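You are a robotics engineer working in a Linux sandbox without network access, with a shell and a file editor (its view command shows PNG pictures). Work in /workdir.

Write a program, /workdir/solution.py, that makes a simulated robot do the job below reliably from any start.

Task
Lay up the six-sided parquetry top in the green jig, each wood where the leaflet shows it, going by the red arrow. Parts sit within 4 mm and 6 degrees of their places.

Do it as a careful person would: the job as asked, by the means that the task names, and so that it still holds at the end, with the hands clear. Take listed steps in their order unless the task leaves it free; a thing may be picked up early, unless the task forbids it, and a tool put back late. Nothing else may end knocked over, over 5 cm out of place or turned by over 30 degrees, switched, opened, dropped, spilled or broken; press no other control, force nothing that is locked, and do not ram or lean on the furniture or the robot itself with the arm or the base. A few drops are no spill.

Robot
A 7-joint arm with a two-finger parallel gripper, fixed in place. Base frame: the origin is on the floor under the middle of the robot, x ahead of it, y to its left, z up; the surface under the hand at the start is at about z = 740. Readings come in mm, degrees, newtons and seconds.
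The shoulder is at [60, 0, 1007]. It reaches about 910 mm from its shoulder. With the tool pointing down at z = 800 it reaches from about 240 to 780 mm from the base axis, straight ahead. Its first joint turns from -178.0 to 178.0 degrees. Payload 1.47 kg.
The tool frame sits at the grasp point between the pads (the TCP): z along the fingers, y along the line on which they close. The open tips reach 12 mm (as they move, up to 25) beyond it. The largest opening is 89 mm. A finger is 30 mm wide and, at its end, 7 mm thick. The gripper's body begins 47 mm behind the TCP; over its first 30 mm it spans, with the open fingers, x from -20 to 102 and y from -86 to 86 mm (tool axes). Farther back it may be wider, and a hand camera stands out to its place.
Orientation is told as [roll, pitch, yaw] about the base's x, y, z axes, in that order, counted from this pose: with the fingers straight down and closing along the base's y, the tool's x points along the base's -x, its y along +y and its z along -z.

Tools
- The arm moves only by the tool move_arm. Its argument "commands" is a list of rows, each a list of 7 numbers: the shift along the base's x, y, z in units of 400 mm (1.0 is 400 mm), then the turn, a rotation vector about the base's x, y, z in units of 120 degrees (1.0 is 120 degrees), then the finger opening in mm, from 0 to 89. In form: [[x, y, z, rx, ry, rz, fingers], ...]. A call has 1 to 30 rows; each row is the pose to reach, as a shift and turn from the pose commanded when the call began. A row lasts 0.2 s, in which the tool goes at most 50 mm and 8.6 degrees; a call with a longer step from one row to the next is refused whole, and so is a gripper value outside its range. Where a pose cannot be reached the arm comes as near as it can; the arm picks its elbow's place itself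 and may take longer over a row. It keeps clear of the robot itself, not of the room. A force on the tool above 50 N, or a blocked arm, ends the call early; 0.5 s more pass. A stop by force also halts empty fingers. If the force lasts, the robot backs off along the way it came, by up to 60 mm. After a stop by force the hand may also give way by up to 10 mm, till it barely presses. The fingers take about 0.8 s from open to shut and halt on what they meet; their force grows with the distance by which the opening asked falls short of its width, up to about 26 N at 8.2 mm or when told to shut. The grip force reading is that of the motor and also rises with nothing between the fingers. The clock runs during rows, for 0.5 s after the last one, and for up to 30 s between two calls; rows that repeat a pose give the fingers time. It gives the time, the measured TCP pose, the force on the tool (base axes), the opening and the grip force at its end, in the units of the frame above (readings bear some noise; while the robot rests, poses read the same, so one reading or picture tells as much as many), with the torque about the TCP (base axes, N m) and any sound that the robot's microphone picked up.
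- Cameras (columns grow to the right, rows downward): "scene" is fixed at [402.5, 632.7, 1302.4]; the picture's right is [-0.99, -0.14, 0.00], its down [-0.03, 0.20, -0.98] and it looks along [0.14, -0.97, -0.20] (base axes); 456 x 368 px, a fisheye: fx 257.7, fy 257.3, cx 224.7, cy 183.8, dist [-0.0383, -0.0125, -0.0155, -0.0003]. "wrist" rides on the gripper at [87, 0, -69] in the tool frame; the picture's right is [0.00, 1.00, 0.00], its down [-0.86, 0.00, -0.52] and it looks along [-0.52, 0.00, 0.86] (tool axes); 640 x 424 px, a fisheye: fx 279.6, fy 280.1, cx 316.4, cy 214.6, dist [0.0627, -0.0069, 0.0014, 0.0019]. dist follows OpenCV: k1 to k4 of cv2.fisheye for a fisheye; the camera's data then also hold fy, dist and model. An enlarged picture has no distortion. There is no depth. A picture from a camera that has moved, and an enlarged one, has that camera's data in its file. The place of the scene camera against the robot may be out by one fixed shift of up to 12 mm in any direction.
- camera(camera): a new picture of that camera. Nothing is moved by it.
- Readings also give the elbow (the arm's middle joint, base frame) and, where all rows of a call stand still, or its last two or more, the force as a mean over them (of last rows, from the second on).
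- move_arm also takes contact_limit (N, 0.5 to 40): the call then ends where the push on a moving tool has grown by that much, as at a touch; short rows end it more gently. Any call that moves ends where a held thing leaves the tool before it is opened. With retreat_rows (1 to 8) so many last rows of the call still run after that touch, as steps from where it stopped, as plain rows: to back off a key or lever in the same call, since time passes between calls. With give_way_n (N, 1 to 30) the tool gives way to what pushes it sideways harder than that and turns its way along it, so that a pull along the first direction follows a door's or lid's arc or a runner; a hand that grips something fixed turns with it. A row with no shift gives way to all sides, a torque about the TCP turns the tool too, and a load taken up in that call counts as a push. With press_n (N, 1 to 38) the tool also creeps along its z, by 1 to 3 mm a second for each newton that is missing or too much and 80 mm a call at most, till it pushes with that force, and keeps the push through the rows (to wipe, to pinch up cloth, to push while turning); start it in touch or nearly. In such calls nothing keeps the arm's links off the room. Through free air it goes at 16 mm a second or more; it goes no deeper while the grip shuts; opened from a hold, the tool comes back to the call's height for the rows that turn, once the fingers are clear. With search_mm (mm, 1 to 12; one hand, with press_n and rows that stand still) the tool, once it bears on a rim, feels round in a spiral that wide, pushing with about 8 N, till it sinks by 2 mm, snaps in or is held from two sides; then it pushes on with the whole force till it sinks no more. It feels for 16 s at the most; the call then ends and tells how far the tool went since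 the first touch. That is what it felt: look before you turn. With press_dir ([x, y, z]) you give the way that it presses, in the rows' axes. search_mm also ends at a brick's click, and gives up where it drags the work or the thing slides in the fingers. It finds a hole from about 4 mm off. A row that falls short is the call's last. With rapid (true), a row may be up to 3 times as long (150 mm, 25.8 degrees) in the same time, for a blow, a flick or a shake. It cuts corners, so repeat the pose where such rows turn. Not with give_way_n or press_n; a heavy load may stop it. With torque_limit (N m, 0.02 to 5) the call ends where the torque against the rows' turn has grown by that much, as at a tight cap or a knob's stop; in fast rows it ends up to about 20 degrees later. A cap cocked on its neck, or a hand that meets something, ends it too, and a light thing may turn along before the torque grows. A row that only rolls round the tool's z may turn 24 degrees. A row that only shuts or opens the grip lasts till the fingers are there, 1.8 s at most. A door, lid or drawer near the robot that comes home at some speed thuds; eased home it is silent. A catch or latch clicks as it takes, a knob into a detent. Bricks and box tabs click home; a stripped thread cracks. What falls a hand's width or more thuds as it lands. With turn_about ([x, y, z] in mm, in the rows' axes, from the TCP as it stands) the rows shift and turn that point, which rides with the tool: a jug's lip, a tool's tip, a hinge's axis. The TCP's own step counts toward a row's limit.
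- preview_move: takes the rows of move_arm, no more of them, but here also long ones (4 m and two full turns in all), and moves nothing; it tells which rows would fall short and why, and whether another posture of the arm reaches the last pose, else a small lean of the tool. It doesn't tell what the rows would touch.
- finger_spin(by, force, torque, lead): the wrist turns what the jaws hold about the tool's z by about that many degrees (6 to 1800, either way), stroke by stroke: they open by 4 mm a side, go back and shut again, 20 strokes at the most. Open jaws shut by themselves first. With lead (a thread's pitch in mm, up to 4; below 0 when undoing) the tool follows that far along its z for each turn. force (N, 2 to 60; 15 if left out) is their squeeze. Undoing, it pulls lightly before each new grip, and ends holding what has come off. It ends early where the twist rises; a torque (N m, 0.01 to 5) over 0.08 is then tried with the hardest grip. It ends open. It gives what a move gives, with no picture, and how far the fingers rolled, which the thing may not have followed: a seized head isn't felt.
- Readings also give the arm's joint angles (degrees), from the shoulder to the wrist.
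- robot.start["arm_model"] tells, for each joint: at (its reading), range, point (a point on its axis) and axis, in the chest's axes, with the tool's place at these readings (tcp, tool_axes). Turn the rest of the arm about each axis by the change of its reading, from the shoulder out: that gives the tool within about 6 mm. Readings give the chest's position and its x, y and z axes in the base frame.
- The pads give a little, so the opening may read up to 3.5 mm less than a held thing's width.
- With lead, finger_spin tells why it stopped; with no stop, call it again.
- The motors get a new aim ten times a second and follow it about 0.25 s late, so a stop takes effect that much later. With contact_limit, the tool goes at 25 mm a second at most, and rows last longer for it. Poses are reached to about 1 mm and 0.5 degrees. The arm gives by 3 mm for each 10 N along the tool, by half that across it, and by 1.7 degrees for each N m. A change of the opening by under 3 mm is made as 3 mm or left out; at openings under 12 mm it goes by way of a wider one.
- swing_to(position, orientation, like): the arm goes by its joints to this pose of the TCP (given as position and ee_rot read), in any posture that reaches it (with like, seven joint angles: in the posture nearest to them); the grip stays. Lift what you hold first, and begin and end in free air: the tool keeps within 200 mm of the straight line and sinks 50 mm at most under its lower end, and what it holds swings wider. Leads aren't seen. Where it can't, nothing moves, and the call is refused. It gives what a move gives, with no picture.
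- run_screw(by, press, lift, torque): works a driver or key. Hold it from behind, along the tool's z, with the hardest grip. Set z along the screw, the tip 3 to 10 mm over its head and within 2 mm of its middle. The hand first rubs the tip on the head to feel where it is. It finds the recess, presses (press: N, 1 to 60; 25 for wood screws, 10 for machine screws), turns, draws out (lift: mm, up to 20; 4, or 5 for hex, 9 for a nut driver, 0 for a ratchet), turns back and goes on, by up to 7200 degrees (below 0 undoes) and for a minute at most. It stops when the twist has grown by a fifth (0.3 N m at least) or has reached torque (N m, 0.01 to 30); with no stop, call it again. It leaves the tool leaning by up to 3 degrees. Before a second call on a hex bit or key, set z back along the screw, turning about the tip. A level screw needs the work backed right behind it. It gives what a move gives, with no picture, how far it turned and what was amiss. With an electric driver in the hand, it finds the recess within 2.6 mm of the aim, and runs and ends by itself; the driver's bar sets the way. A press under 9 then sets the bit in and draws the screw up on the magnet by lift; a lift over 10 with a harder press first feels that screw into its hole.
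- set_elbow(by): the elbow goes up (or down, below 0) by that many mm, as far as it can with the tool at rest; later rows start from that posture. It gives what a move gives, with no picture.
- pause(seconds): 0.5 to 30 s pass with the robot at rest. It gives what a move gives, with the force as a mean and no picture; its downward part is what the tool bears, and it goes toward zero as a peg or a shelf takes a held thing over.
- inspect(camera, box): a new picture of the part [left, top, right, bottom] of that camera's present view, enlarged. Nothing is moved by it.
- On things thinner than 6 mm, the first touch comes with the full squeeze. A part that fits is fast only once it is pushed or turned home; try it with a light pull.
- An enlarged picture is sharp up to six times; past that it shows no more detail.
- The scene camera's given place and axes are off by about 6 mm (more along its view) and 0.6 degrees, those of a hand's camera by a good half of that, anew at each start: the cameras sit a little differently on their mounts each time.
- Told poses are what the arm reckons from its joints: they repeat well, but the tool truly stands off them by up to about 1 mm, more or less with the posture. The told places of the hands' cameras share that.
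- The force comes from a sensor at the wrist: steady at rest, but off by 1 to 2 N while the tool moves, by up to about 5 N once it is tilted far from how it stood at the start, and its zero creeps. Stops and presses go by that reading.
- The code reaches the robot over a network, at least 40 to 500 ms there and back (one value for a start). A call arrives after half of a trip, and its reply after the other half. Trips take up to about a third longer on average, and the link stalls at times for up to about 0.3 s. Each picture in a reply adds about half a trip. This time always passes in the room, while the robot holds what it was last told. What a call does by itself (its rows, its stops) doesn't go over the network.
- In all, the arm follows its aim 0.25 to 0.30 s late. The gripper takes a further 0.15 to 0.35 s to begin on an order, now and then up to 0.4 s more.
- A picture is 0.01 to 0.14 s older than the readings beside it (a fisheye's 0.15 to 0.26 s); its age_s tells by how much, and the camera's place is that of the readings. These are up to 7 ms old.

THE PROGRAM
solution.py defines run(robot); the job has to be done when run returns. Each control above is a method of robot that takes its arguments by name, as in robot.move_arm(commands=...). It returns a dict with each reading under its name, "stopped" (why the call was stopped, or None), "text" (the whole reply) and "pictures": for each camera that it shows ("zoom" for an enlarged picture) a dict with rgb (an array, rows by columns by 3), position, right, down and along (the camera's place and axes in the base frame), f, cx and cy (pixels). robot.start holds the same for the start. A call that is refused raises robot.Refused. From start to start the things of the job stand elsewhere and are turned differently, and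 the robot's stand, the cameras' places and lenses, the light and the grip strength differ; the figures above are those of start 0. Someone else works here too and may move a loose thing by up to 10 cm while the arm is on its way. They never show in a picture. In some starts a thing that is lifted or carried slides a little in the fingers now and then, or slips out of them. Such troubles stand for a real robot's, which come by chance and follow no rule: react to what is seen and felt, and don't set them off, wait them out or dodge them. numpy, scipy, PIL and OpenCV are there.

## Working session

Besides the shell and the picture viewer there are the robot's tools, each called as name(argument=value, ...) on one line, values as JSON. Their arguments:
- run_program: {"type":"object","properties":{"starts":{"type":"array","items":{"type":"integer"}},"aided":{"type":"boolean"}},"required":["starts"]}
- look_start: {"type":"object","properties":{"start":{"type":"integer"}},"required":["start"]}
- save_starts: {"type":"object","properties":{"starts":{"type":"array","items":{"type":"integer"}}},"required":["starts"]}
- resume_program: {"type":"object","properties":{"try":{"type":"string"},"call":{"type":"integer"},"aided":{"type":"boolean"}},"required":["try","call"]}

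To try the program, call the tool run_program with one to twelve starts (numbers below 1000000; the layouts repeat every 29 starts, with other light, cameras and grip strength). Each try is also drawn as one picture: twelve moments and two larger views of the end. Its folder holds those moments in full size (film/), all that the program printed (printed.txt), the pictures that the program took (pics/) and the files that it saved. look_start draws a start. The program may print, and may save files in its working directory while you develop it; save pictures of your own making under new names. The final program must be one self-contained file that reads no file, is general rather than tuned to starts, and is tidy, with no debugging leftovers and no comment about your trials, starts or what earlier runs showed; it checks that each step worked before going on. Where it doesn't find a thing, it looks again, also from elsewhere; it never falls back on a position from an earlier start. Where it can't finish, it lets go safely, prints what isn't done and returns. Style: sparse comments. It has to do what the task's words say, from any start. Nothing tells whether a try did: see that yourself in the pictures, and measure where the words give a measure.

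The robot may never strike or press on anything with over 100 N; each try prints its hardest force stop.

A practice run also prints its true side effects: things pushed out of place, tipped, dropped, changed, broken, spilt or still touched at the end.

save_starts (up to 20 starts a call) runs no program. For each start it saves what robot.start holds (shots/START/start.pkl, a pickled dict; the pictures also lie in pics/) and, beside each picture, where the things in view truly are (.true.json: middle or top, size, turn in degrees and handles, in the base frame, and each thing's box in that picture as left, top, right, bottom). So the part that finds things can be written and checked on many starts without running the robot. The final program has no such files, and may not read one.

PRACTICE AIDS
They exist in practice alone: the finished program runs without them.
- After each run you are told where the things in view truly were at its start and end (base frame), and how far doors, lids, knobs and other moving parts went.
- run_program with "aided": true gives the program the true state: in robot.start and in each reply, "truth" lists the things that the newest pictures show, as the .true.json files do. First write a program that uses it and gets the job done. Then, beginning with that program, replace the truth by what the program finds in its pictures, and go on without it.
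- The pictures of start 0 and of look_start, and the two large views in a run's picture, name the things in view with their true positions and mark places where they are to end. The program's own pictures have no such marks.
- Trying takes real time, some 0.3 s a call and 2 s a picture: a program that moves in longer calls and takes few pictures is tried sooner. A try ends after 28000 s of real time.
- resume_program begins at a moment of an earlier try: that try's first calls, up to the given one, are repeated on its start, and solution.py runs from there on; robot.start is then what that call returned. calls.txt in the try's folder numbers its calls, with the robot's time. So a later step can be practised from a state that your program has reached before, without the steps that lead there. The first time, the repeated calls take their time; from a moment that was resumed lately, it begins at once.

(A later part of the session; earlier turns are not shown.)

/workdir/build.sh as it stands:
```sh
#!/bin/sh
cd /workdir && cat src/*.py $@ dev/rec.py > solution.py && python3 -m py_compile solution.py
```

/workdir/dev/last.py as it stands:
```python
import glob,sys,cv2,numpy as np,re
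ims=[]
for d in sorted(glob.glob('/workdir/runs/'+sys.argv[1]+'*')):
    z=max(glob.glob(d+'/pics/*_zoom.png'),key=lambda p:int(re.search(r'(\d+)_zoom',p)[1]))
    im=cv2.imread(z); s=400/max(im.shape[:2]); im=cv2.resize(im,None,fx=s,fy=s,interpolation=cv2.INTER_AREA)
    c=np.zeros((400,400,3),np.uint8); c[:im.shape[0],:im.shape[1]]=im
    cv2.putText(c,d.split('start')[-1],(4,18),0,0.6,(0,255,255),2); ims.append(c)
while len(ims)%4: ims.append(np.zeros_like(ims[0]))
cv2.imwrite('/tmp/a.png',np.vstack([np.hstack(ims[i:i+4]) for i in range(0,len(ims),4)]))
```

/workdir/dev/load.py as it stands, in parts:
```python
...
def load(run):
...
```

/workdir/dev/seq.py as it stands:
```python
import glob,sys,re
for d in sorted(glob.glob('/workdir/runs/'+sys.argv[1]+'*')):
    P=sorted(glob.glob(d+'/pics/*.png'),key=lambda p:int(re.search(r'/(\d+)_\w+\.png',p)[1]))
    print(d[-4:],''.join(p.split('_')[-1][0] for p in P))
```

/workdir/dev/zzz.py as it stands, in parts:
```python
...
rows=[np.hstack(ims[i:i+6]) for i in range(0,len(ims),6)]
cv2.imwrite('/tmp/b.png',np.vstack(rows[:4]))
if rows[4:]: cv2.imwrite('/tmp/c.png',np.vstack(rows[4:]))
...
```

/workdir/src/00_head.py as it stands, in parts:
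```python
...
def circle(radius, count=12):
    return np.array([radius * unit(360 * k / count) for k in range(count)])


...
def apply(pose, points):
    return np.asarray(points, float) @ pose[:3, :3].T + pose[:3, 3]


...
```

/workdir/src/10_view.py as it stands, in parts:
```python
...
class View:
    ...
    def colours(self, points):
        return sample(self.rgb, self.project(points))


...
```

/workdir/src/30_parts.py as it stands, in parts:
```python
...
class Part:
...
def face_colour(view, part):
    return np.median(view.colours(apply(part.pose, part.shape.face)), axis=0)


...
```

```bash
cd /workdir && for d in runs/023_*; do echo -n "[$(cat $d/printed.txt | head -c 300)]"; done; echo; python3 dev/last.py 023; python3 dev/seq.py 023; python3 - <<'E'
import glob,cv2,numpy as np,re
ps=sorted(glob.glob('/workdir/runs/023_start2947/pics/*.png'))
ps=ps[18:18+40]
ims=[]
for p in ps:
    im=cv2.imread(p); s=min(240/im.shape[1],200/im.shape[0]); im=cv2.resize(im,None,fx=s,fy=s,interpolation=cv2.INTER_AREA)
    c=np.zeros((200,240,3),np.uint8); c[:im.shape[0],:im.shape[1]]=im[:200,:240]
    cv2.putText(c,p.split('/')[-1][:5],(4,18),0,0.55,(0,255,255),2); ims.append(c)
cv2.imwrite('/tmp/b.png',np.vstack([np.hstack(ims[i:i+8]) for i in range(0,len(ims),8)]))
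E
```

```text
[][][][][][][][][][][][]
2936 swwzzzzzzzzwzwwwwwwwwwwwwzwzwzwzwzwzwzwzwzwzwwwzwzwwzwzzzzwzwzwzwzwzwzwzwzwzwzwzzzzwzwzwzwwwzwzwzwzzzzwzzzzwzzzzwzzzwwwwwzzzzwzwzwzwzzzzwzzzzwzwzzzzwzzzwwwwwzzzzzzz
2937 swwzzzzzzzzwzwwwwwwzwzwzwzwzwzwzwzwzwzwzwzwzwzwzwzwzwzwzwzwzwzwzwzwwzwzwzwzwzwzwzwzwzwzwzwzwzwzwzwzwzwzwzwzwwwzwzwzwzwzwzwzwzwwwzwz
2938 swwzzzzzzzzwzwwwwwwzwzwzwzwzzzwzwzwzwzwzwzwzwzwzwzwzwzwzwzwzwzwzwzwzwzwzwzwzwzwzwzwzwzwzwzwzwzwzwzwzwzwzwz
2939 swwzzzzzzzzwzwwwwwwzzzwzwzwzwzwzwzwzwzwzzzwzwzwzwzwzwzwzwzwzwzwzwzwzwzwzwzwzwzwzwzwzwzwzwzwzwzwzwzwzwzwzwzwzwzwzwzwzwzwzwzwz
2940 swwzzzzzzzzwzwwwwwwzwzwzwzwzwzwzwzwzwzzzwzwzwzwzzzwzwzwzwzwzwzwzwzwzwzwzwzwzwzwzwzwzwzwzwzwzwzwzwzwzwzwzwzwzwzwz
2941 swwzzzzzzzzwzwwwwwwzwzwzwzwzwzwzwzwwwzwzwwwzwzwzwzwzwzwzwzwzwzwzwzwzwzwzwzwzwzwzwzwzwzwzwzwzwzwzwzwzwz
2942 swwzzzzzzzzwzwwwwwwzwzwzwzwzwzwzwzwzwzwzwzwzwzwzwzwzwzwzwzwzwzwzwzwzwzwzwzwzwzwzwwwzzzwzwzwzwzwzwzwzwzwzwzwzwz
2943 swwzzzzzzzzwzwwwwwwzwzwzwzwzwzwzwzwzwzwzwzwzwzwzwzwzwzwzwzwzwzwzwzwzwzwzwzwzwzwzwzwzwzwzwzwzwzwzwz
2944 swwzzzzzzzzwzwwwwwwwwwwwwzwzwzwzwzwzwzwzwzwzwwwzwzwzwzwzzzwzwzwzwzwzwzwzwzwzwzwzwzwzwzwzwzwzwzwzwzwzwzwzwzwzwzwzwzwzwzwzwzwzwz
2945 swwzzzzzzzzwzwwwwwwzwzwzwzwzwzwzwzwwwzwzwwwzwzwzwzwzwzwzwzwzwzwzwzwzwzwzwzwzwzwzwzwzwzwzwzwzwzwzwzwzwzwzwz
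2946 swwzzzzzzzzwzwwwwwwzwzwzzzwzwzwzwzwzwzwzwzwzwzwwwzwzwzwzwzwzwzwzwwwzwzwzwzwzwzwzwzwzwzwzwzwzwzwzwzwzwzwzwzwzwzwzwz
2947 swwzzzzzzzzwzwwwwwwzwzwzzzwzwwzwzwzwzwwwzwzwwwzzzwzwzwzwwwzwzwzwzwzwzwzwwwzwzwzwzwzwwwzwzwzwzwzwzwzwzwzwzwzwwwzzzwzwzwzwzwzwzwzwzwzzzwzwzwzwzwz
```

View /tmp/a.png

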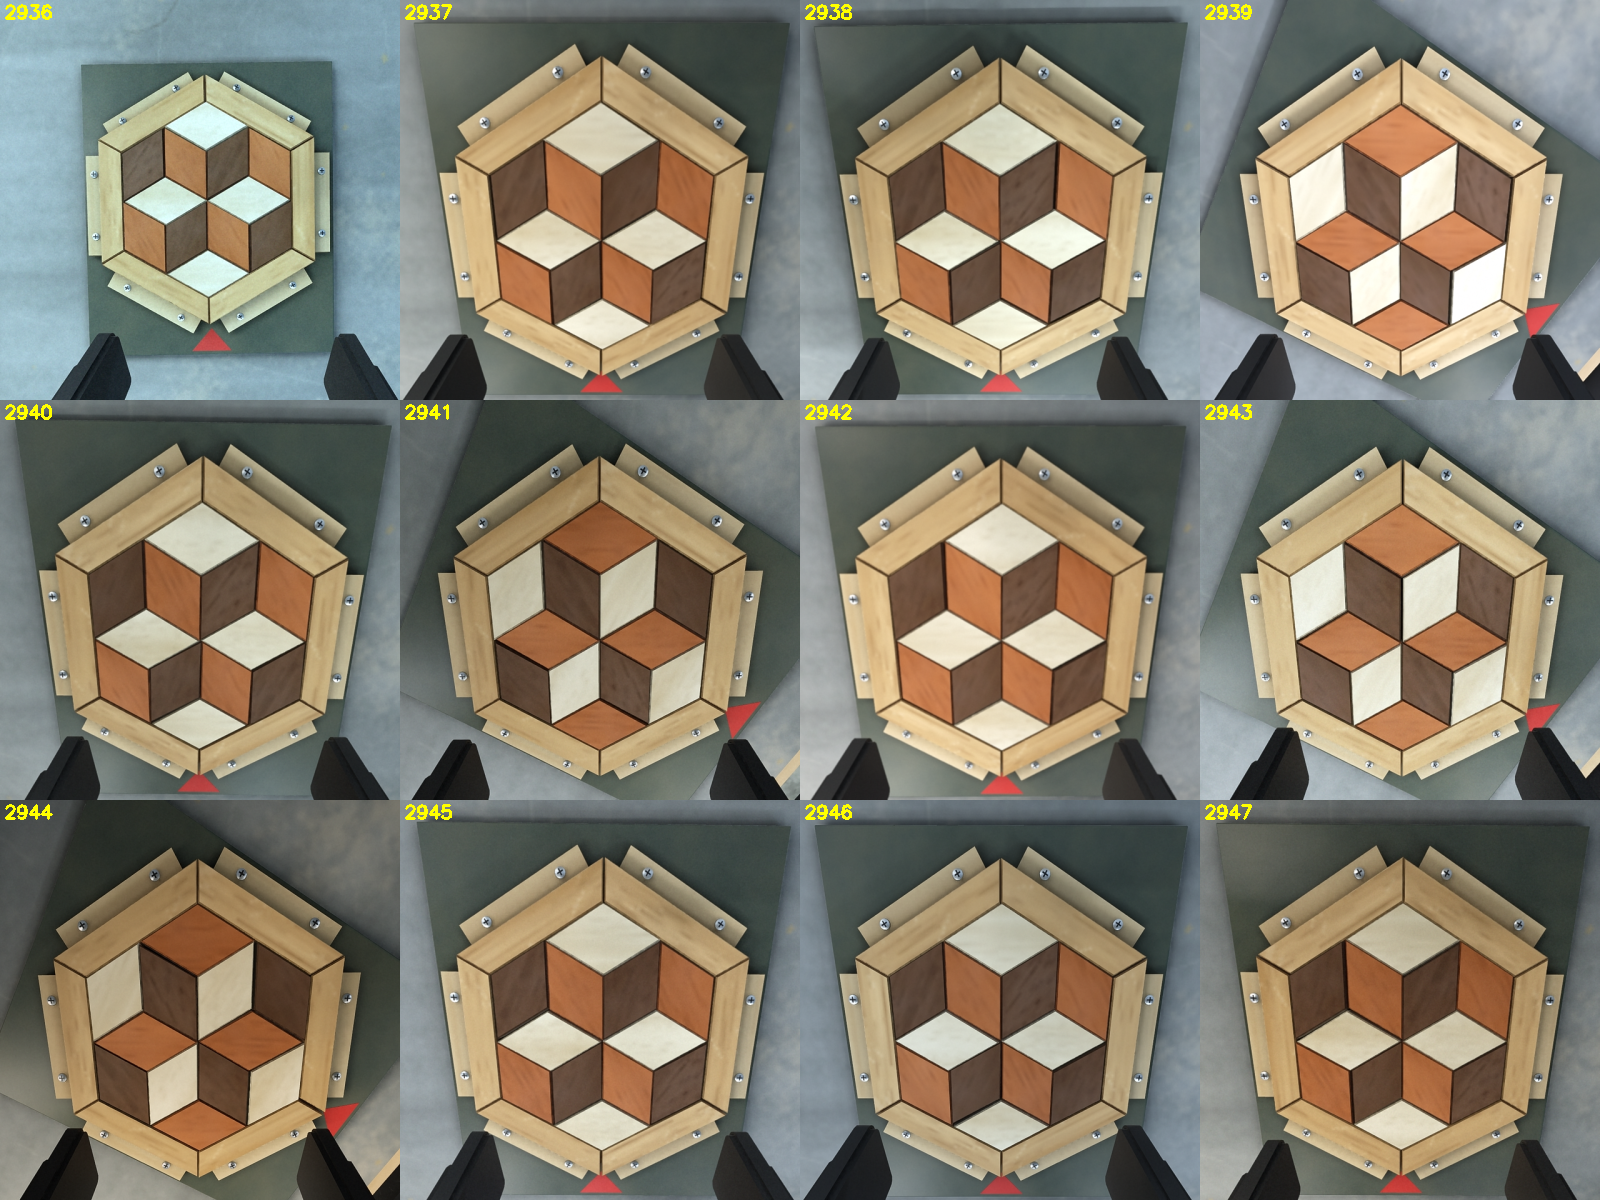

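View /tmp/b.png

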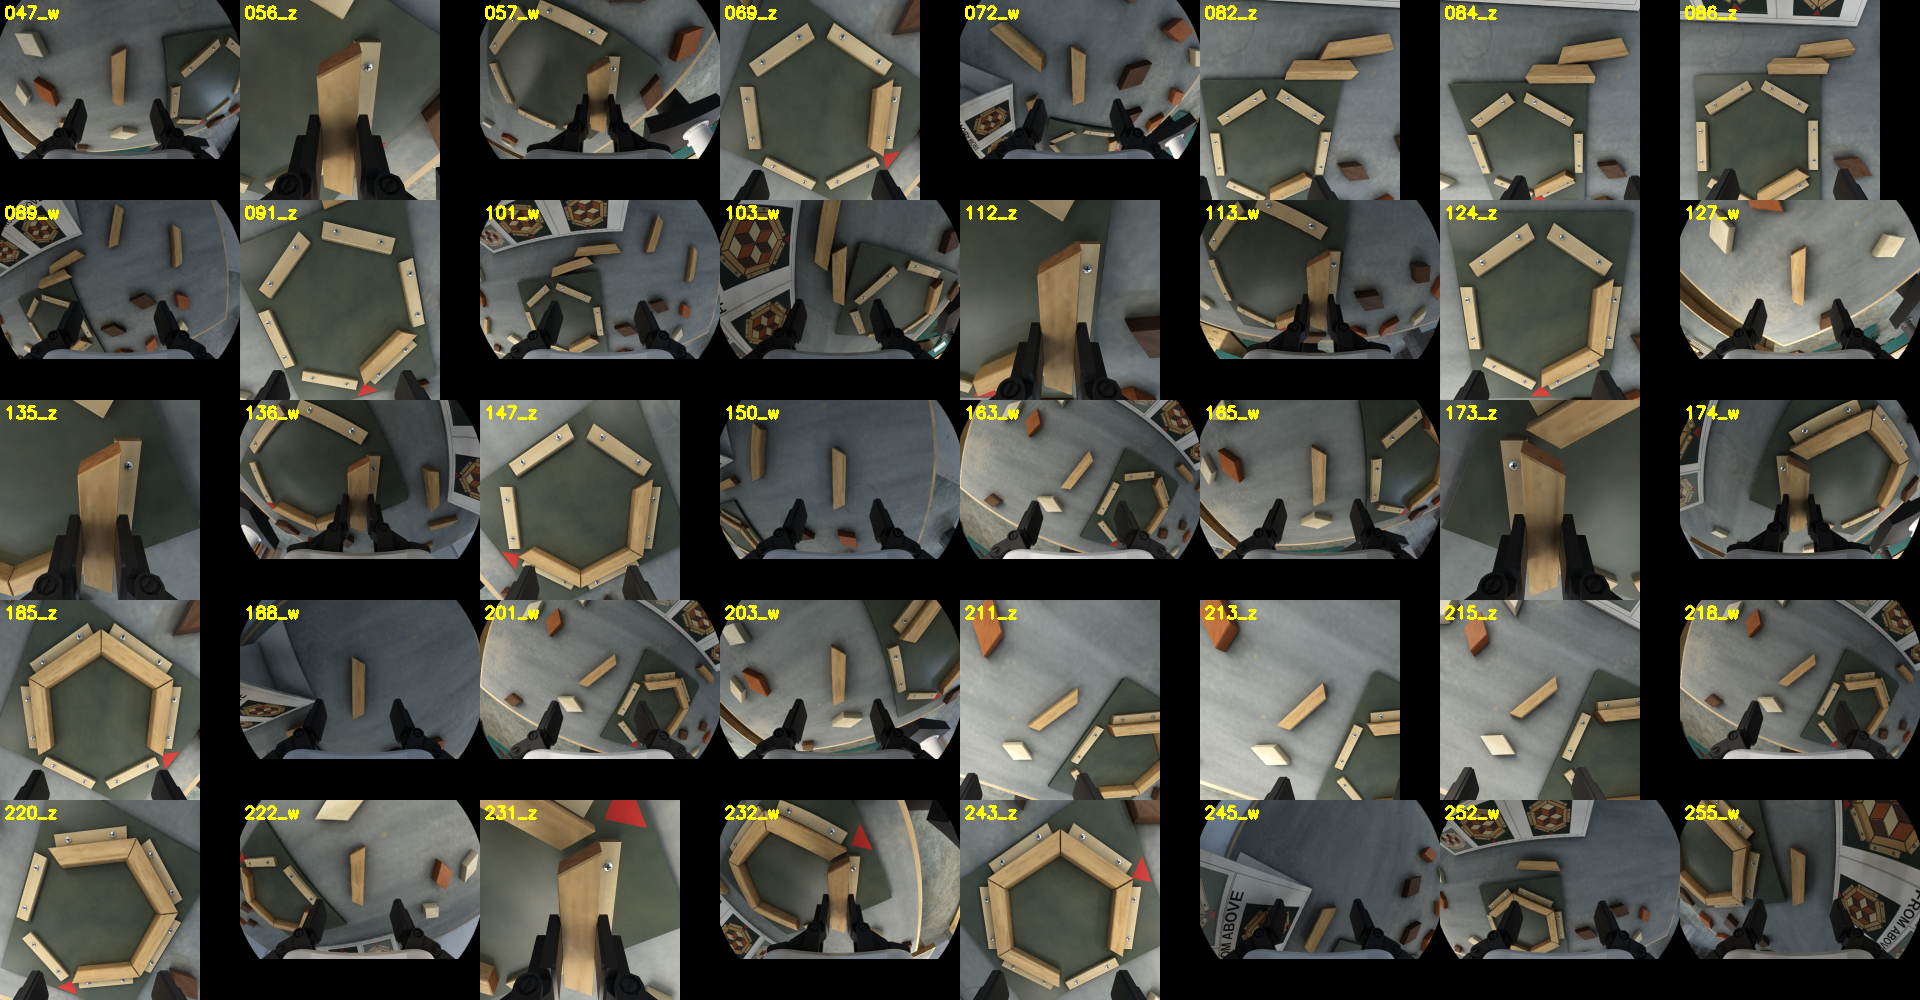

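```bash
cd /workdir && python3 - <<'E'
import glob,cv2,numpy as np,re
ps=sorted(glob.glob('/workdir/runs/023_start2936/pics/*.png'))
s=''.join(p.split('_')[-1][0] for p in ps)
sel=[ps[3],ps[14],ps[16],ps[20]]
for m in re.finditer('zzzz',s[14:]):
    i=m.start()+14
    sel+= [ps[i]]
ims=[]
for p in sel:
    im=cv2.imread(p); s=min(320/im.shape[1],320/im.shape[0]); im=cv2.resize(im,None,fx=s,fy=s,interpolation=cv2.INTER_AREA)
    c=np.zeros((320,320,3),np.uint8); c[:im.shape[0],:im.shape[1]]=im[:320,:320]
    cv2.putText(c,p.split('/')[-1][:5],(4,18),0,0.55,(0,255,255),2); ims.append(c)
while len(ims)%5: ims.append(np.zeros_like(ims[0]))
cv2.imwrite('/tmp/b.png',np.vstack([np.hstack(ims[i:i+5]) for i in range(0,len(ims),5)]))
E
grep -n "dbg(\|keep(" src/60_bench.py src/80_job.py | cut -c1-170; cat lg.sh; ls dev
```

```text
src/60_bench.py:148:            dbg("UNWIND")
src/60_bench.py:181:        dbg("calibrated", arm.mount[:3, 3], self.jig[:3, 3], yaw_of(self.jig), agreement); keep("cal", M=arm.mount, J=self.jig)
src/60_bench.py:195:            dbg("leaflet", (inverse(self.jig) @ leaflet)[:3, 3], yaw_of(inverse(self.jig) @ leaflet), fit, plan and "".join(q.kind[0] + str(round(yaw_
src/60_bench.py:240:        dbg("survey", {k: sum(p.kind == k for p in self.loose) for k in ("strip",) + WOODS}, [round(arm.radius(p.pose)) for p in self.loose if p.kind 
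src/60_bench.py:277:            keep("sview")
src/60_bench.py:280:            keep("stray", kind=kind, colour=self.colours[kind], middle=middle, loose=[(p.kind, p.pose) for p in self.loose], laid=[(p.kind, p.pose) fo
src/60_bench.py:282:            dbg("STRAY", kind, part.merit, part.pose[:3, 3], "yaw", yaw_of(part.pose), "tilt", slant(part.pose), "true", near_truth(part))
src/60_bench.py:306:        dbg("sight", len(match.points), match.agreement(jig, 0.5))
src/60_bench.py:314:        keep("top", laid=[(self.slots.index(s), p.kind, p.pose) for s, p in self.laid.items()], pose=view.pose)
src/60_bench.py:329:        dbg("LAID", *[f"{p.kind[0]}{d[0]:.1f},{d[1]:.1f},{d[5]:.1f}:{p.merit:.1f}:{likeness(face_colour(view, p), self.colours[p.kind]):.1f}" for s, p
src/80_job.py:42:                dbg("TROUBLE", trouble)
src/80_job.py:51:            dbg("WOUND")
src/80_job.py:59:        dbg("MOVE", move.part.kind, ("lay" if move.slot else "shift") if move.across else "tidy" if move.slot else "rake", round(move.cost), six(move.par
src/80_job.py:95:                    dbg("GONE", dict(bench.missing()))
src/80_job.py:114:        dbg("pushed", (arm.pose - move.end)[:3, 3] @ move.end[:3, 1] * np.sign((move.start - move.end)[:3, 3] @ move.end[:3, 1]), distance(move.start, m
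src/80_job.py:176:        keep("held", P=expected.pose, kind=part.kind)
src/80_job.py:178:        dbg("held", six(inverse(arm.pose) @ part.pose @ inverse(expected.pose) @ arm.pose), part.merit)
src/80_job.py:213:        dbg("err", (arm.pose @ self.held - end @ self.held)[:2, 3], turn_between(end, arm.pose), "jig", (jig - bench.jig)[:2, 3], "low", height)
src/80_job.py:216:        dbg("in", (arm.pose @ self.held - end @ self.held)[:3, 3], turn_between(end, arm.pose), arm.force)
src/80_job.py:227:        dbg("seat", arm.pose[2, 3] - flush[2, 3])
src/80_job.py:230:            dbg("seat2", arm.pose[2, 3] - flush[2, 3])
#!/bin/sh
# lg.sh run from to
awk -v a=$2 -v b=$3 '{n=$1; sub(/#/,"",n); if (n+0>=a && n+0<=b) print}' /workdir/runs/$1/log.txt | sed -E "s/\[//g;s/\]//g;s/, / /g;s/ q .*stopped in/ STOP/;s/ q [-0-9 ]*$//;s/move_arm/m/;s/'contact_limit'/cl/;s/: the force on the tool changed.*//;s/^ +//" | cut -c1-${4:-170}
cal007.pkl
chaos.py
ed.py
falls.py
far.py
fin.py
final_v1.py
final_v2.py
held_011.pkl
held_012.pkl
held_013.pkl
held_014.pkl
last.py
load.py
meas.py
mk_stray.py
mk_top.py
mkfinal.py
q1.py
q3.py
q5.py
rec.py
rel.py
seq.py
sp1.py
st1.py
st2.py
st3.py
stray_012.pkl
stray_013.pkl
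t1.py
t10.py
t11.py
t12.py
t13.py
t14.py
t15.py
t16.py
t17.py
t18.py
t19.py
t2.py
t20.py
t21.py
t22.py
t23.py
t24.py
t25.py
t26.py
t27.py
t28.py
t29.py
t3.py
t30.py
t31.py
t32.py
t33.py
t34.py
t4.py
t5.py
t6.py
t7.py
t8.py
t9.py
tid.py
tones_a.pkl
top.pkl
v1.py
x1.py
x2.py
x3.py
x4.py
x5.py
x6.py
xlib.py
zzz.py
```

View /tmp/b.png

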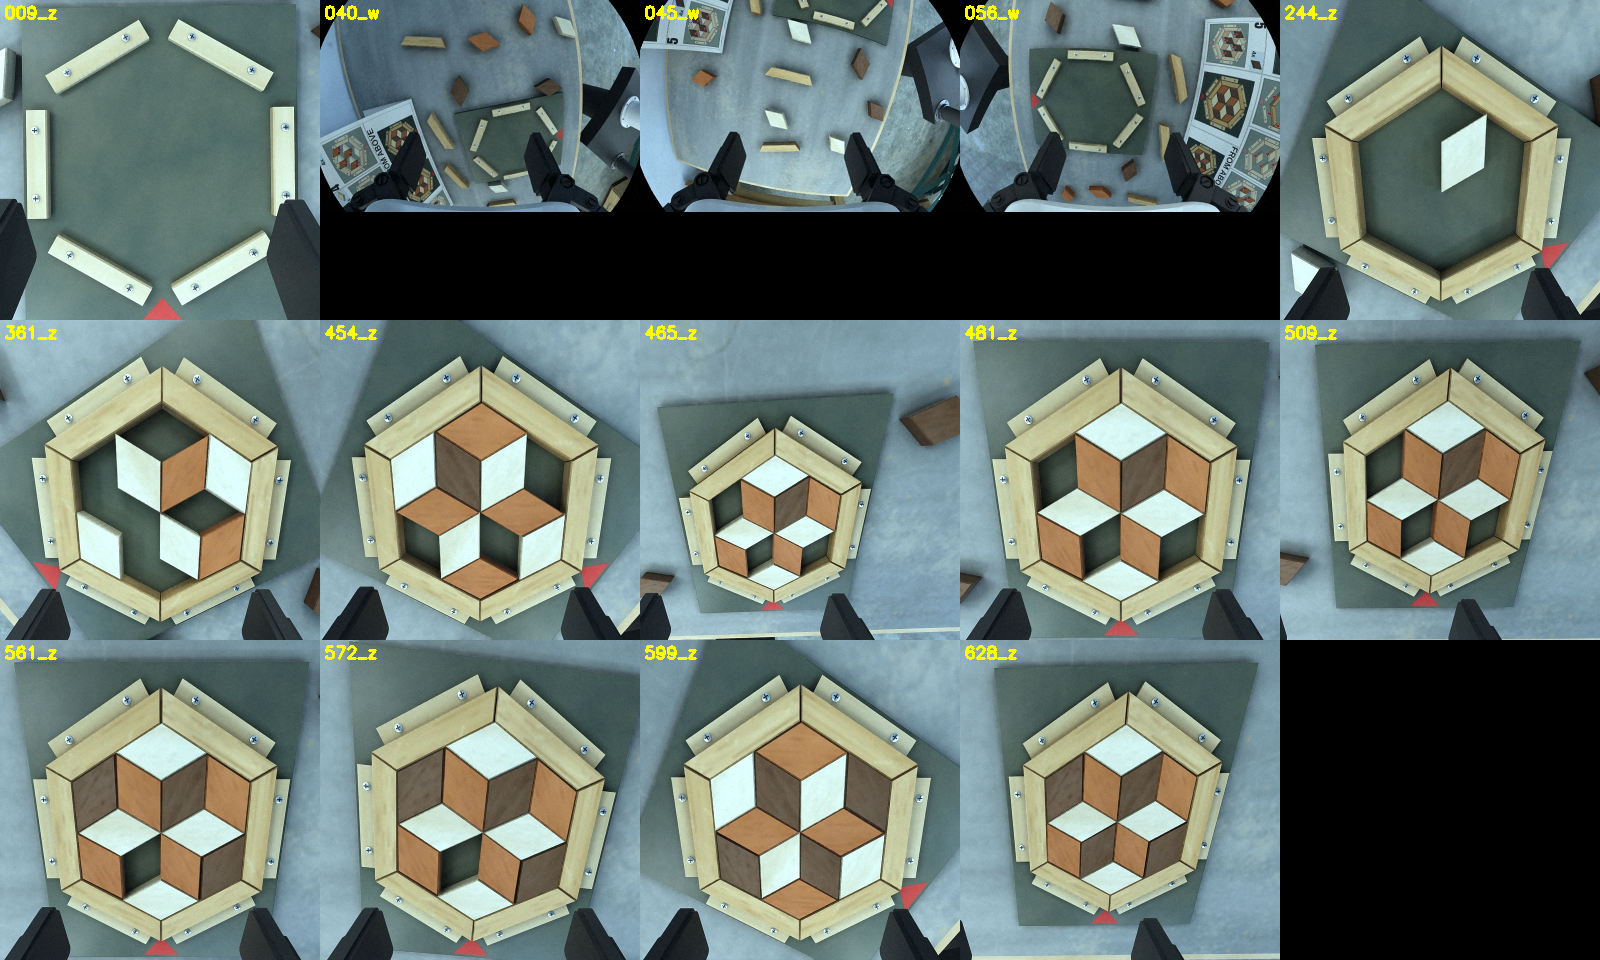

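```bash
cd /workdir && ./build.sh && cat dev/mk_top.py dev/load.py dev/ed.py
```

```text
exec(open('/workdir/dev/load.py').read())
D=[]
for r in sorted(glob.glob('/workdir/runs/01[34]*')):
    r=r.split('/')[-1];K,V=load(r)
    cal=[k for k in K if k['tag']=='cal'][-1]
    seen=set()
    for k in [k for k in K if k['tag']=='top']:
        if len(k['laid']) in seen or len(k['laid']) not in (1,3,6,8,10,12,15): continue
        seen.add(len(k['laid']))
        D.append(dict(s=r,n=k['n'],laid=k['laid'],pose=k['pose'],p=k['view'].p,last={a:b for a,b in k['view'].last.items() if a!='pictures'},T0=k['view'].T0,truth=k['view'].truth,J=cal['J'],M=cal['M']))
pickle.dump(D,open('/workdir/dev/top.pkl','wb'));print(len(D))
from scipy.optimize import least_squares
import glob,pickle,json,sys,time
for _f in sorted(glob.glob('/workdir/src/*.py')): exec(compile(open(_f).read(),_f,'exec'))
np.set_printoptions(suppress=True,precision=2,linewidth=170)
def tp(r):
    T=frame(r['position']);T[:3,:3]=Rotation.from_euler('xyz',r['ee_rot'],degrees=True).as_matrix()@np.diag([-1.,1,-1]);return T
def start_view(i):
    s=pickle.load(open(f'/workdir/shots/{i}/start.pkl','rb'))
    return View(s['pictures']['wrist'],tp(s),s['gripper_width'],inverse(tp(s))@camera_pose(s['pictures']['wrist']),np.eye(4))
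def truth(i):
    T={}
    for c in ['scene','wrist']:
        for t in json.load(open(f'/workdir/shots/{i%29}/pics/000_{c}.true.json'))['things']: T[(t['name'],tuple(t['centre']))]=t
    return list(T.values())
def tile(ims,n,path='/tmp/a.png',scale=1):
    h=max(i.shape[0] for i in ims);w=max(i.shape[1] for i in ims)
    ims=[np.pad(np.clip(i,0,255).astype('u1'),((0,h-i.shape[0]),(0,w-i.shape[1]),(0,0))) for i in ims]
    while len(ims)%n: ims.append(ims[0]*0)
    im=np.vstack([np.hstack(ims[i:i+n]) for i in range(0,len(ims),n)])[:,:,::-1]
    cv2.imwrite(path,cv2.resize(im,None,fx=scale,fy=scale,interpolation=cv2.INTER_AREA if scale<1 else cv2.INTER_CUBIC))
def load(run):
    out=[];f=open(f'/workdir/runs/{run}/calls.pkl','rb');n=0;views={};last=None;v=None
    while True:
        try: name,k,r=pickle.load(f)
        except EOFError: break
        if name=='keep': k['view']=v;out.append(k);continue
        if name!='start': n+=1
        if isinstance(r,str): continue
        if 'position' in r: last=r
        for c,p in r.get('pictures',{}).items():
            if c=='scene': continue
            if name!='start': p=dict(p,rgb=cv2.imdecode(p['rgb'],1))
            else: T0=inverse(tp(r))@camera_pose(p)
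            v=Lazy(p,last,r.get('truth'));v.T0=T0;views[n]=v
    return out,views
class Lazy:
    def __init__(s,p,last,truth): s.p,s.last,s.truth=p,last,truth
    def __call__(s,mount=np.eye(4)): return View(s.p,tp(s.last),s.last['gripper_width'],s.T0,mount)
def dbg(*a): print(*[np.round(x,2).tolist() if isinstance(x,(np.ndarray,float,np.floating)) else x for x in a])
def six(T): return np.r_[T[:3,3],turn_between(np.eye(4),T)]
def keep(*a,**k): pass
def draw(v,ms=(),k=1):
    im=np.ascontiguousarray(cv2.resize(v.rgb,None,fx=k,fy=k).clip(0,255).astype('u1'))
    for m,pose in ms:
        for a,b,w in zip(v.project(apply(pose,m.points)),m.found,m.weight):
            cv2.circle(im,tuple(int(round(((x+.5)*k-.5)*8)) for x in b),9,(255,0,0) if w>.15 else (255,0,255),-1,cv2.LINE_AA,3)
            cv2.circle(im,tuple(int(round(((x+.5)*k-.5)*8)) for x in a),6,(0,255,0),-1,cv2.LINE_AA,3)
    return im
def sub(path,old,new,cnt=1):
    path='/workdir/'+path
    s=open(path).read(); assert s.count(old)>=1,(path,old); open(path,'w').write(s.replace(old,new,cnt))
def cut(path,start,end,new):
    path='/workdir/'+path
    s=open(path).read(); i=s.index(start); j=s.index(end,i) if end else len(s); open(path,'w').write(s[:i]+new+s[j:])
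```

run_program(starts=[2936,2947], aided=true)

```text
start 2936: the program ran to its end; ended at 954 s after 598 calls; force stops 0; side effects: none; picture: runs/024_start2936/film.png
truly, at the start (base frame, mm): mitred border strip middle [489.0, 531.0, 750.0], turned -24.0 degrees; mitred border strip middle [276.0, 571.0, 750.0], turned -138.0 degrees; mitred border strip middle [134.0, 704.0, 750.0], turned -121.0 degrees; mitred border strip middle [768.0, 8.0, 750.0], turned -33.0 degrees; mitred border strip middle [602.0, 415.0, 750.0], turned -29.0 degrees; mitred border strip middle [752.0, 235.0, 750.0], turned -155.0 degrees; maple lozenge middle [49.0, 566.0, 750.0], turned 5.0 degrees; maple lozenge middle [348.0, 496.0, 750.0], turned -170.0 degrees; maple lozenge middle [488.0, 6.0, 750.0], turned -1.0 degrees; maple lozenge middle [205.0, 659.0, 750.0], turned -167.0 degrees; cherry lozenge middle [629.0, 163.0, 750.0], turned -157.0 degrees; cherry lozenge middle [666.0, -39.0, 750.0], turned -25.0 degrees; cherry lozenge middle [577.0, 59.0, 750.0], turned -42.0 degrees; cherry lozenge middle [407.0, 762.0, 750.0], turned 58.0 degrees; walnut lozenge middle [209.0, 411.0, 750.0], turned -28.0 degrees; walnut lozenge middle [613.0, 289.0, 750.0], turned 126.0 degrees
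truly, at the end (base frame, mm): mitred border strip middle [470.0, 272.0, 759.0], turned 45.0 degrees; mitred border strip middle [430.0, 422.0, 759.0], turned 165.0 degrees; mitred border strip middle [344.0, 399.0, 759.0], turned -135.0 degrees; mitred border strip middle [493.0, 359.0, 759.0], turned 105.0 degrees; mitred border strip middle [384.0, 249.0, 759.0], turned -15.0 degrees; mitred border strip middle [320.0, 313.0, 759.0], turned -75.0 degrees; maple lozenge middle [379.0, 363.0, 759.0], turned -45.0 degrees; maple lozenge middle [455.0, 383.0, 759.0], turned 135.0 degrees; maple lozenge middle [434.0, 309.0, 759.0], turned -45.0 degrees; maple lozenge middle [358.0, 288.0, 759.0], turned 135.0 degrees; cherry lozenge middle [417.0, 373.0, 759.0], turned -105.0 degrees; cherry lozenge middle [396.0, 298.0, 759.0], turned 76.0 degrees; cherry lozenge middle [473.0, 318.0, 759.0], turned 75.0 degrees; cherry lozenge middle [341.0, 352.0, 759.0], turned 75.0 degrees; walnut lozenge middle [389.0, 402.0, 759.0], turned 16.0 degrees; walnut lozenge middle [613.0, 289.0, 750.0], turned 126.0 degrees
Stopped because nothing leads any further. Not laid: 1 maple, 1 walnut.

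start 2947: the program ran to its end; ended at 853 s after 519 calls; force stops 0; side effects: none; picture: runs/024_start2947/film.png
truly, at the start (base frame, mm): mitred border strip middle [627.0, 441.0, 750.0], turned -34.0 degrees; mitred border strip middle [321.0, 621.0, 750.0], turned 28.0 degrees; mitred border strip middle [92.0, 682.0, 750.0], turned 5.0 degrees; mitred border strip middle [800.0, 199.0, 750.0], turned -149.0 degrees; mitred border strip middle [667.0, 305.0, 750.0], turned 153.0 degrees; mitred border strip middle [767.0, 361.0, 750.0], turned -162.0 degrees; maple lozenge middle [178.0, 525.0, 750.0], turned -49.0 degrees; maple lozenge middle [313.0, 792.0, 750.0], turned -104.0 degrees; maple lozenge middle [594.0, 30.0, 750.0], turned 39.0 degrees; maple lozenge middle [170.0, 812.0, 750.0], turned 13.0 degrees; cherry lozenge middle [677.0, 97.0, 750.0], turned -105.0 degrees; cherry lozenge middle [422.0, 165.0, 750.0], turned 130.0 degrees; cherry lozenge middle [501.0, 97.0, 750.0], turned -159.0 degrees; cherry lozenge middle [219.0, 742.0, 750.0], turned -127.0 degrees; walnut lozenge middle [338.0, 232.0, 750.0], turned -15.0 degrees; walnut lozenge middle [628.0, 210.0, 750.0], turned -70.0 degrees
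truly, at the end (base frame, mm): mitred border strip middle [344.0, 470.0, 759.0], turned -135.0 degrees; mitred border strip middle [383.0, 320.0, 759.0], turned -15.0 degrees; mitred border strip middle [470.0, 344.0, 759.0], turned 45.0 degrees; mitred border strip middle [320.0, 383.0, 759.0], turned -75.0 degrees; mitred border strip middle [430.0, 493.0, 759.0], turned 165.0 degrees; mitred border strip middle [493.0, 430.0, 759.0], turned 105.0 degrees; maple lozenge middle [379.0, 435.0, 759.0], turned -45.0 degrees; maple lozenge middle [358.0, 358.0, 759.0], turned 135.0 degrees; maple lozenge middle [435.0, 380.0, 759.0], turned -45.0 degrees; maple lozenge middle [455.0, 455.0, 759.0], turned -45.0 degrees; cherry lozenge middle [417.0, 444.0, 759.0], turned -105.0 degrees; cherry lozenge middle [397.0, 370.0, 759.0], turned -105.0 degrees; cherry lozenge middle [472.0, 389.0, 759.0], turned -104.0 degrees; cherry lozenge middle [341.0, 425.0, 759.0], turned -105.0 degrees; walnut lozenge middle [425.0, 341.0, 759.0], turned 15.0 degrees; walnut lozenge middle [368.0, 396.0, 759.0], turned 15.0 degrees
```

```bash
cd /workdir && grep -E "^#.*(LAID|TROUBLE|STRAY|survey|GONE)" runs/024_start2936/log.txt | sed -E 's/ s-?[0-9][^ ]*//g' | cut -c1-250 | head -40; python3 - <<'E'
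exec(open('/workdir/dev/load.py').read())
K,V=load('024_start2936')
cal=[k for k in K if k['tag']=='cal'][-1]
for k in K:
    if k['tag']=='stray': print('stray',k['n'],k['kind'],k['colour'])
    if k['tag']=='top' and any(l[1]=='maple' for l in k['laid']) and k['n']<420:
        v=k['view'](cal['M']); v.pose=k['pose']
        print(k['n'],[face_colour(v,Part(kd,p)).round().tolist() for s,kd,p in k['laid'] if kd=='maple'])
v=V[min(n for n in V if n>4)](cal['M'])
print('board',np.median(v.colours(apply(cal['J'], circle(60, 60))), axis=0))
E
```

```text
#38 survey {'strip': 6, 'maple': 3, 'cherry': 4, 'walnut': 4} [427, 436, 408, 624]
#50 survey {'strip': 6, 'maple': 4, 'cherry': 4, 'walnut': 4} [623, 406, 435, 426]
#70 LAID
#90 LAID
#110 LAID
#133 LAID
#153 LAID
#187 LAID
#206 LAID
#206 TROUBLE a laid part is out of its place
#213 STRAY maple 0.81 [433.28, 307.67, 758.66] yaw 134.79 tilt 1.06 true ([434.0, 309.0, 759.0], -45.0, 0)
#217 LAID m0.9,-0.3,0.0:0.8:0.9
#236 LAID m-0.4,0.4,-0.2:0.8:0.7
#236 TROUBLE a laid part is out of its place
#243 STRAY maple 0.86 [432.99, 307.9, 757.77] yaw 135.29 tilt 1.28 true ([434.0, 309.0, 759.0], -45.0, 0)
#247 LAID m0.9,-0.3,0.1:0.8:0.6 m-0.8,0.7,-0.6:0.7:0.9
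#267 LAID m0.2,-1.3,-0.0:0.7:0.9 m0.6,-0.1,0.1:0.8:1.0 m-0.1,0.3,-0.6:0.7:0.9
#287 LAID m0.1,-1.4,-0.0:0.7:0.5 m0.7,-0.1,0.1:0.8:0.6 m0.2,2.5,-4.8:0.8:0.7 m-0.8,0.7,-0.6:0.7:0.9
#296 LAID m-0.1,-1.5,0.2:0.7:0.6 m0.7,-0.2,0.1:0.9:0.6 m0.3,0.3,-0.6:0.8:0.6 m-0.7,0.7,-0.4:0.8:0.8
#316 LAID m1.4,0.4,0.6:0.8:0.7 m0.1,0.3,-0.4:0.8:0.5 m-0.6,0.5,-0.4:0.7:1.0 c-0.6,0.8,0.6:0.6:1.0
#316 TROUBLE a laid part is out of its place
#323 STRAY maple 0.8 [452.16, 381.33, 758.03] yaw -45.35 tilt 2.3 true ([453.0, 382.0, 759.0], 135.0, 0)
#327 LAID m-0.3,-1.6,0.4:0.7:0.8 m1.3,0.5,0.6:0.8:0.9 m0.2,0.4,-0.4:0.8:0.9 m-0.2,0.5,-0.4:0.7:1.0 c-0.4,0.7,-0.0:0.6:0.9
#339 LAID m-0.2,-1.2,-0.2:0.8:0.9 m1.4,0.3,0.6:0.8:0.9 m0.2,0.4,-0.6:0.8:0.9 m-1.0,0.8,-0.6:0.8:0.8 c-0.6,0.6,0.3:0.6:0.9
#359 LAID m0.4,-0.4,-0.0:0.8:0.5 m1.3,0.5,1.0:0.8:0.8 m0.1,0.4,-0.6:0.8:0.8 m-0.5,-0.2,0.2:0.8:1.0 c-0.3,0.5,0.1:0.6:0.9 c0.1,0.9,0.6:0.7:0.9
#368 LAID m0.4,-0.2,-0.0:0.8:0.8 m2.3,1.0,0.8:0.8:0.9 m0.2,0.3,-0.6:0.8:0.9 m-0.7,-0.1,0.2:0.7:1.0 c-0.3,0.6,0.2:0.6:0.9 c0.2,0.7,0.8:0.8:0.9
#377 LAID m0.4,-0.3,-0.2:0.8:0.7 m1.3,0.5,0.5:0.8:0.9 m0.2,0.4,-0.4:0.8:0.9 m-1.2,0.2,-0.0:0.8:1.0 c-0.4,0.6,0.8:0.6:0.9 c0.3,0.8,0.8:0.8:0.9
#397 LAID m0.4,-0.2,0.2:0.8:0.6 m1.0,-0.1,-0.0:0.8:0.9 m-0.4,-0.5,0.2:0.8:0.8 m-1.3,0.2,-0.0:0.8:1.0 c-0.7,0.7,0.6:0.6:1.0 c0.2,0.8,0.8:0.8:0.9 c0.3,-0.4,1.6:0.7:1.0
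#432 LAID m0.9,-0.1,-0.0:0.8:0.7 m-0.3,-0.3,0.2:0.8:0.6 m-0.9,0.3,-0.4:0.8:1.0 c-0.3,0.6,0.6:0.6:0.9 c0.3,0.6,0.8:0.8:0.9 c0.2,-0.4,1.6:0.7:0.9 c-0.9,-0.5,1.1:0.8:0.9
#432 TROUBLE a laid part is out of its place
#439 STRAY maple 0.74 [453.34, 381.62, 758.26] yaw 134.89 tilt 0.24 true ([454.0, 383.0, 759.0], 135.0, 0)
#443 LAID m-0.2,0.3,-0.3:0.8:0.6 m1.0,0.2,0.2:0.8:0.9 m-0.5,-0.5,-0.0:0.8:0.8 m-0.8,0.4,-0.1:0.8:1.0 c-0.5,0.7,-0.0:0.6:0.8 c0.2,0.6,0.8:0.8:0.9 c0.3,-0.4,1.6:0.7:0.9 c-1.2,-0.5,1.3:0.9:0.9
#452 LAID m-0.6,0.2,0.0:0.8:0.7 m0.8,0.0,0.2:0.8:0.9 m-0.3,-0.6,0.3:0.8:0.9 m-0.2,0.1,0.1:0.8:1.0 c-0.5,0.9,0.6:0.6:0.8 c0.2,0.4,0.8:0.8:0.9 c0.1,-0.4,1.8:0.7:0.8 c-0.9,-0.6,0.0:0.8:0.9
#472 LAID m-0.5,0.4,-0.2:0.8:0.9 m0.9,-0.0,0.2:0.9:0.9 m-0.3,-0.5,0.3:0.9:0.9 m-0.7,0.4,-0.3:0.8:0.9 c-0.2,0.8,-0.1:0.6:0.9 c0.2,0.4,0.8:0.8:0.9 c-0.2,-0.7,1.3:0.8:0.9 c-1.1,-0.7,0.2:0.9:0.9 w-0.6,-0.3,0.0:0.7:0.9
#481 LAID m-0.4,0.2,-0.2:0.8:0.8 m0.9,-0.0,0.2:0.9:1.0 m-0.4,-0.5,0.1:0.8:1.0 m-0.7,0.4,-0.3:0.8:1.0 c-0.2,0.8,0.1:0.6:0.8 c0.3,0.5,0.8:0.8:0.9 c0.0,-0.2,1.0:0.8:0.8 c-1.1,-0.7,0.4:0.8:0.9 w-0.5,-0.3,-0.2:0.6:0.9
#501 LAID m0.0,-0.1,0.4:0.9:0.5 m0.9,0.0,0.2:0.9:0.8 m-0.1,-0.4,0.6:0.8:0.8 m-0.8,0.4,-0.1:0.8:1.0 c-0.2,0.8,-0.1:0.7:0.8 c0.3,0.5,0.8:0.8:0.9 c-0.1,-0.2,1.0:0.8:0.9 c-0.6,-0.5,0.2:0.9:0.9 w-0.6,-0.4,-0.1:0.6:1.0 w-0.0,0.4,-0.1:0.7:1.0
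#521 LAID m0.8,0.0,0.2:0.9:0.6 m-0.5,-0.6,0.3:0.8:0.6 m0.2,-0.5,0.3:0.8:0.9 c-0.3,0.8,0.1:0.7:0.9 c-0.2,-0.0,0.4:0.8:0.9 c-0.0,-0.3,1.0:0.8:0.9 c-1.1,-0.4,0.4:0.9:0.9 w-0.7,-0.4,-0.1:0.7:1.0 w0.2,0.3,0.1:0.7:0.9 w0.7,-0.6,0.3:0.7:1.0
#521 TROUBLE a laid part is out of its place
#528 STRAY maple 0.7 [455.14, 381.54, 763.14] yaw -46.36 tilt 13.35 true ([455.0, 383.0, 759.0], 135.0, 0)
#533 LAID w0.2,0.4,0.1:0.7:0.9 m0.9,0.0,0.4:0.9:0.9 m-0.4,-0.4,0.1:0.8:0.9 m-0.1,-0.3,-0.2:0.8:1.0 c-0.3,0.7,0.3:0.7:0.8 c0.0,-0.0,0.4:0.8:0.9 c-0.1,-0.3,1.0:0.7:0.9 c-0.8,-0.4,0.4:0.8:0.9 w-0.4,-0.2,0.3:0.7:1.0 w0.2,-0.9,0.4:0.7:1.0
206 [[217.0, 247.0, 240.0]]
stray 213 maple [164.12 187.25 178.8 ]
217 [[221.0, 252.0, 244.0]]
236 [[225.0, 254.0, 248.0], [223.0, 251.0, 239.0]]
stray 243 maple [206.76 230.97 214.88]
247 [[218.0, 246.0, 233.0], [221.0, 251.0, 244.0]]
267 [[205.0, 233.0, 227.0], [203.0, 228.0, 217.0], [207.0, 239.0, 236.0]]
287 [[224.0, 254.0, 253.0], [221.0, 251.0, 244.0], [221.0, 248.0, 235.0], [220.0, 249.0, 242.0]]
296 [[226.0, 254.0, 254.0], [223.0, 253.0, 247.0], [223.0, 252.0, 245.0], [222.0, 250.0, 237.0]]
316 [[219.0, 251.0, 249.0], [217.0, 247.0, 240.0], [221.0, 251.0, 245.0], [213.0, 240.0, 227.0]]
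stray 323 maple [207.12 233.1  219.88]
327 [[207.0, 235.0, 229.0], [208.0, 236.0, 230.0], [204.0, 230.0, 219.0], [206.0, 237.0, 233.0]]
339 [[232.0, 254.0, 254.0], [232.0, 254.0, 253.0], [234.0, 254.0, 253.0], [228.0, 253.0, 243.0]]
359 [[214.0, 246.0, 243.0], [213.0, 242.0, 235.0], [216.0, 245.0, 238.0], [208.0, 234.0, 221.0]]
368 [[207.0, 238.0, 235.0], [206.0, 234.0, 228.0], [208.0, 237.0, 230.0], [202.0, 227.0, 216.0]]
377 [[209.0, 241.0, 237.0], [209.0, 238.0, 231.0], [212.0, 241.0, 234.0], [205.0, 231.0, 219.0]]
397 [[211.0, 242.0, 239.0], [210.0, 239.0, 232.0], [213.0, 242.0, 236.0], [207.0, 232.0, 220.0]]
stray 439 maple [207.12 233.1  219.88]
stray 528 maple [207.12 233.1  219.88]
board [ 90.12 116.82 110.06]
```

```bash
cd /workdir && ls runs | cut -c1-3 | uniq -c | tr '\n' ' '; echo; ls shots | wc -l; ls -t dev/*.py | head -8; cat dev/st3.py; nproc; cat runs/023_start2936/pics/244_zoom.json | head -c 700
```

```text
      1 003       1 004       1 006       5 007       1 008       1 009       4 010       6 011       8 012      12 013      11 014       2 015      12 016       2 017      12 018      12 019       6 020       6 021      12 022      12 023       2 024 
33
dev/zzz.py
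dev/final_v2.py
dev/sp1.py
dev/st3.py
dev/st2.py
dev/st1.py
dev/x6.py
dev/falls.py
import os; os.environ['OMP_NUM_THREADS']=os.environ['OPENBLAS_NUM_THREADS']='1'
exec(open('/workdir/dev/load.py').read())
import re
from multiprocessing import Pool
cv2.setNumThreads(1)
def one(run):
    K,V=load(run); cal=[k for k in K if k['tag']=='cal'][-1]; M=cal['M']; out=[]
    L=[re.search(r'#(\d+) STRAY (\w+) (\S+) \[(.*?)\] yaw (\S+) tilt (\S+) true (?:\(\[(.*?)\])?',l) for l in open(f'/workdir/runs/{run}/log.txt') if 'STRAY' in l]
    for k,m in zip([k for k in K if k['tag']=='stray'],L):
        S=[q['view'] for q in K if q['tag']=='sview' and q['n']<=k['n']][-3:]
        b=Bench(None); b.jig=cal['J']; b.loose=[Part(*p) for p in k['loose']+k['laid']]
        near=[p for p in b.loose if distance(p.pose,frame(k['middle']))<220]
        part=find_stray([s(M) for s in S],k['kind'],k['colour'],k['middle'],110,near,b.height_at,np.random.default_rng(1))
        T=[t for s in S if s.truth for t in (s.truth['things'] if isinstance(s.truth,dict) else s.truth) if k['kind'] in t['name']]
        err=lambda p:round(min([np.linalg.norm(p-t['centre']) for t in T]+[999]))
        out.append((run,k['n'],m[2],float(m[3]),err(np.array(eval(m[4]))),round(float(part.merit),2),err(part.pose[:3,3]),round(part.pose[2,3])))
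    return out
R=[d.split('/')[-2] for d in sorted(glob.glob('/workdir/runs/*/calls.pkl')) if d.split('/')[-2]>='014']
A=sum(Pool(2).map(one,R,1),[])
pickle.dump(A,open('/tmp/st3.pkl','wb'))
print(len(A))
print('true, lowest',*sorted([a for a in A if a[6]<5],key=lambda a:a[5])[:10],sep='\n')
print('false, highest',*sorted([a for a in A if a[6]>=5],key=lambda a:-a[5])[:14],sep='\n')
print('lost',*[a for a in A if a[4]<5<=a[6]],sep='\n')
print('won',*[a for a in A if a[6]<5<=a[4]],sep='\n')
2
{"position": [436.0, 331.0, 978.7], "right": [-0.2597, -0.9657, -0.0007], "down": [-0.9283, 0.2495, 0.2757], "along": [-0.266, 0.0723, -0.9612], "f": 456.3, "cx": 322.2, "cy": 448.6, "age_s": 0.204}
```

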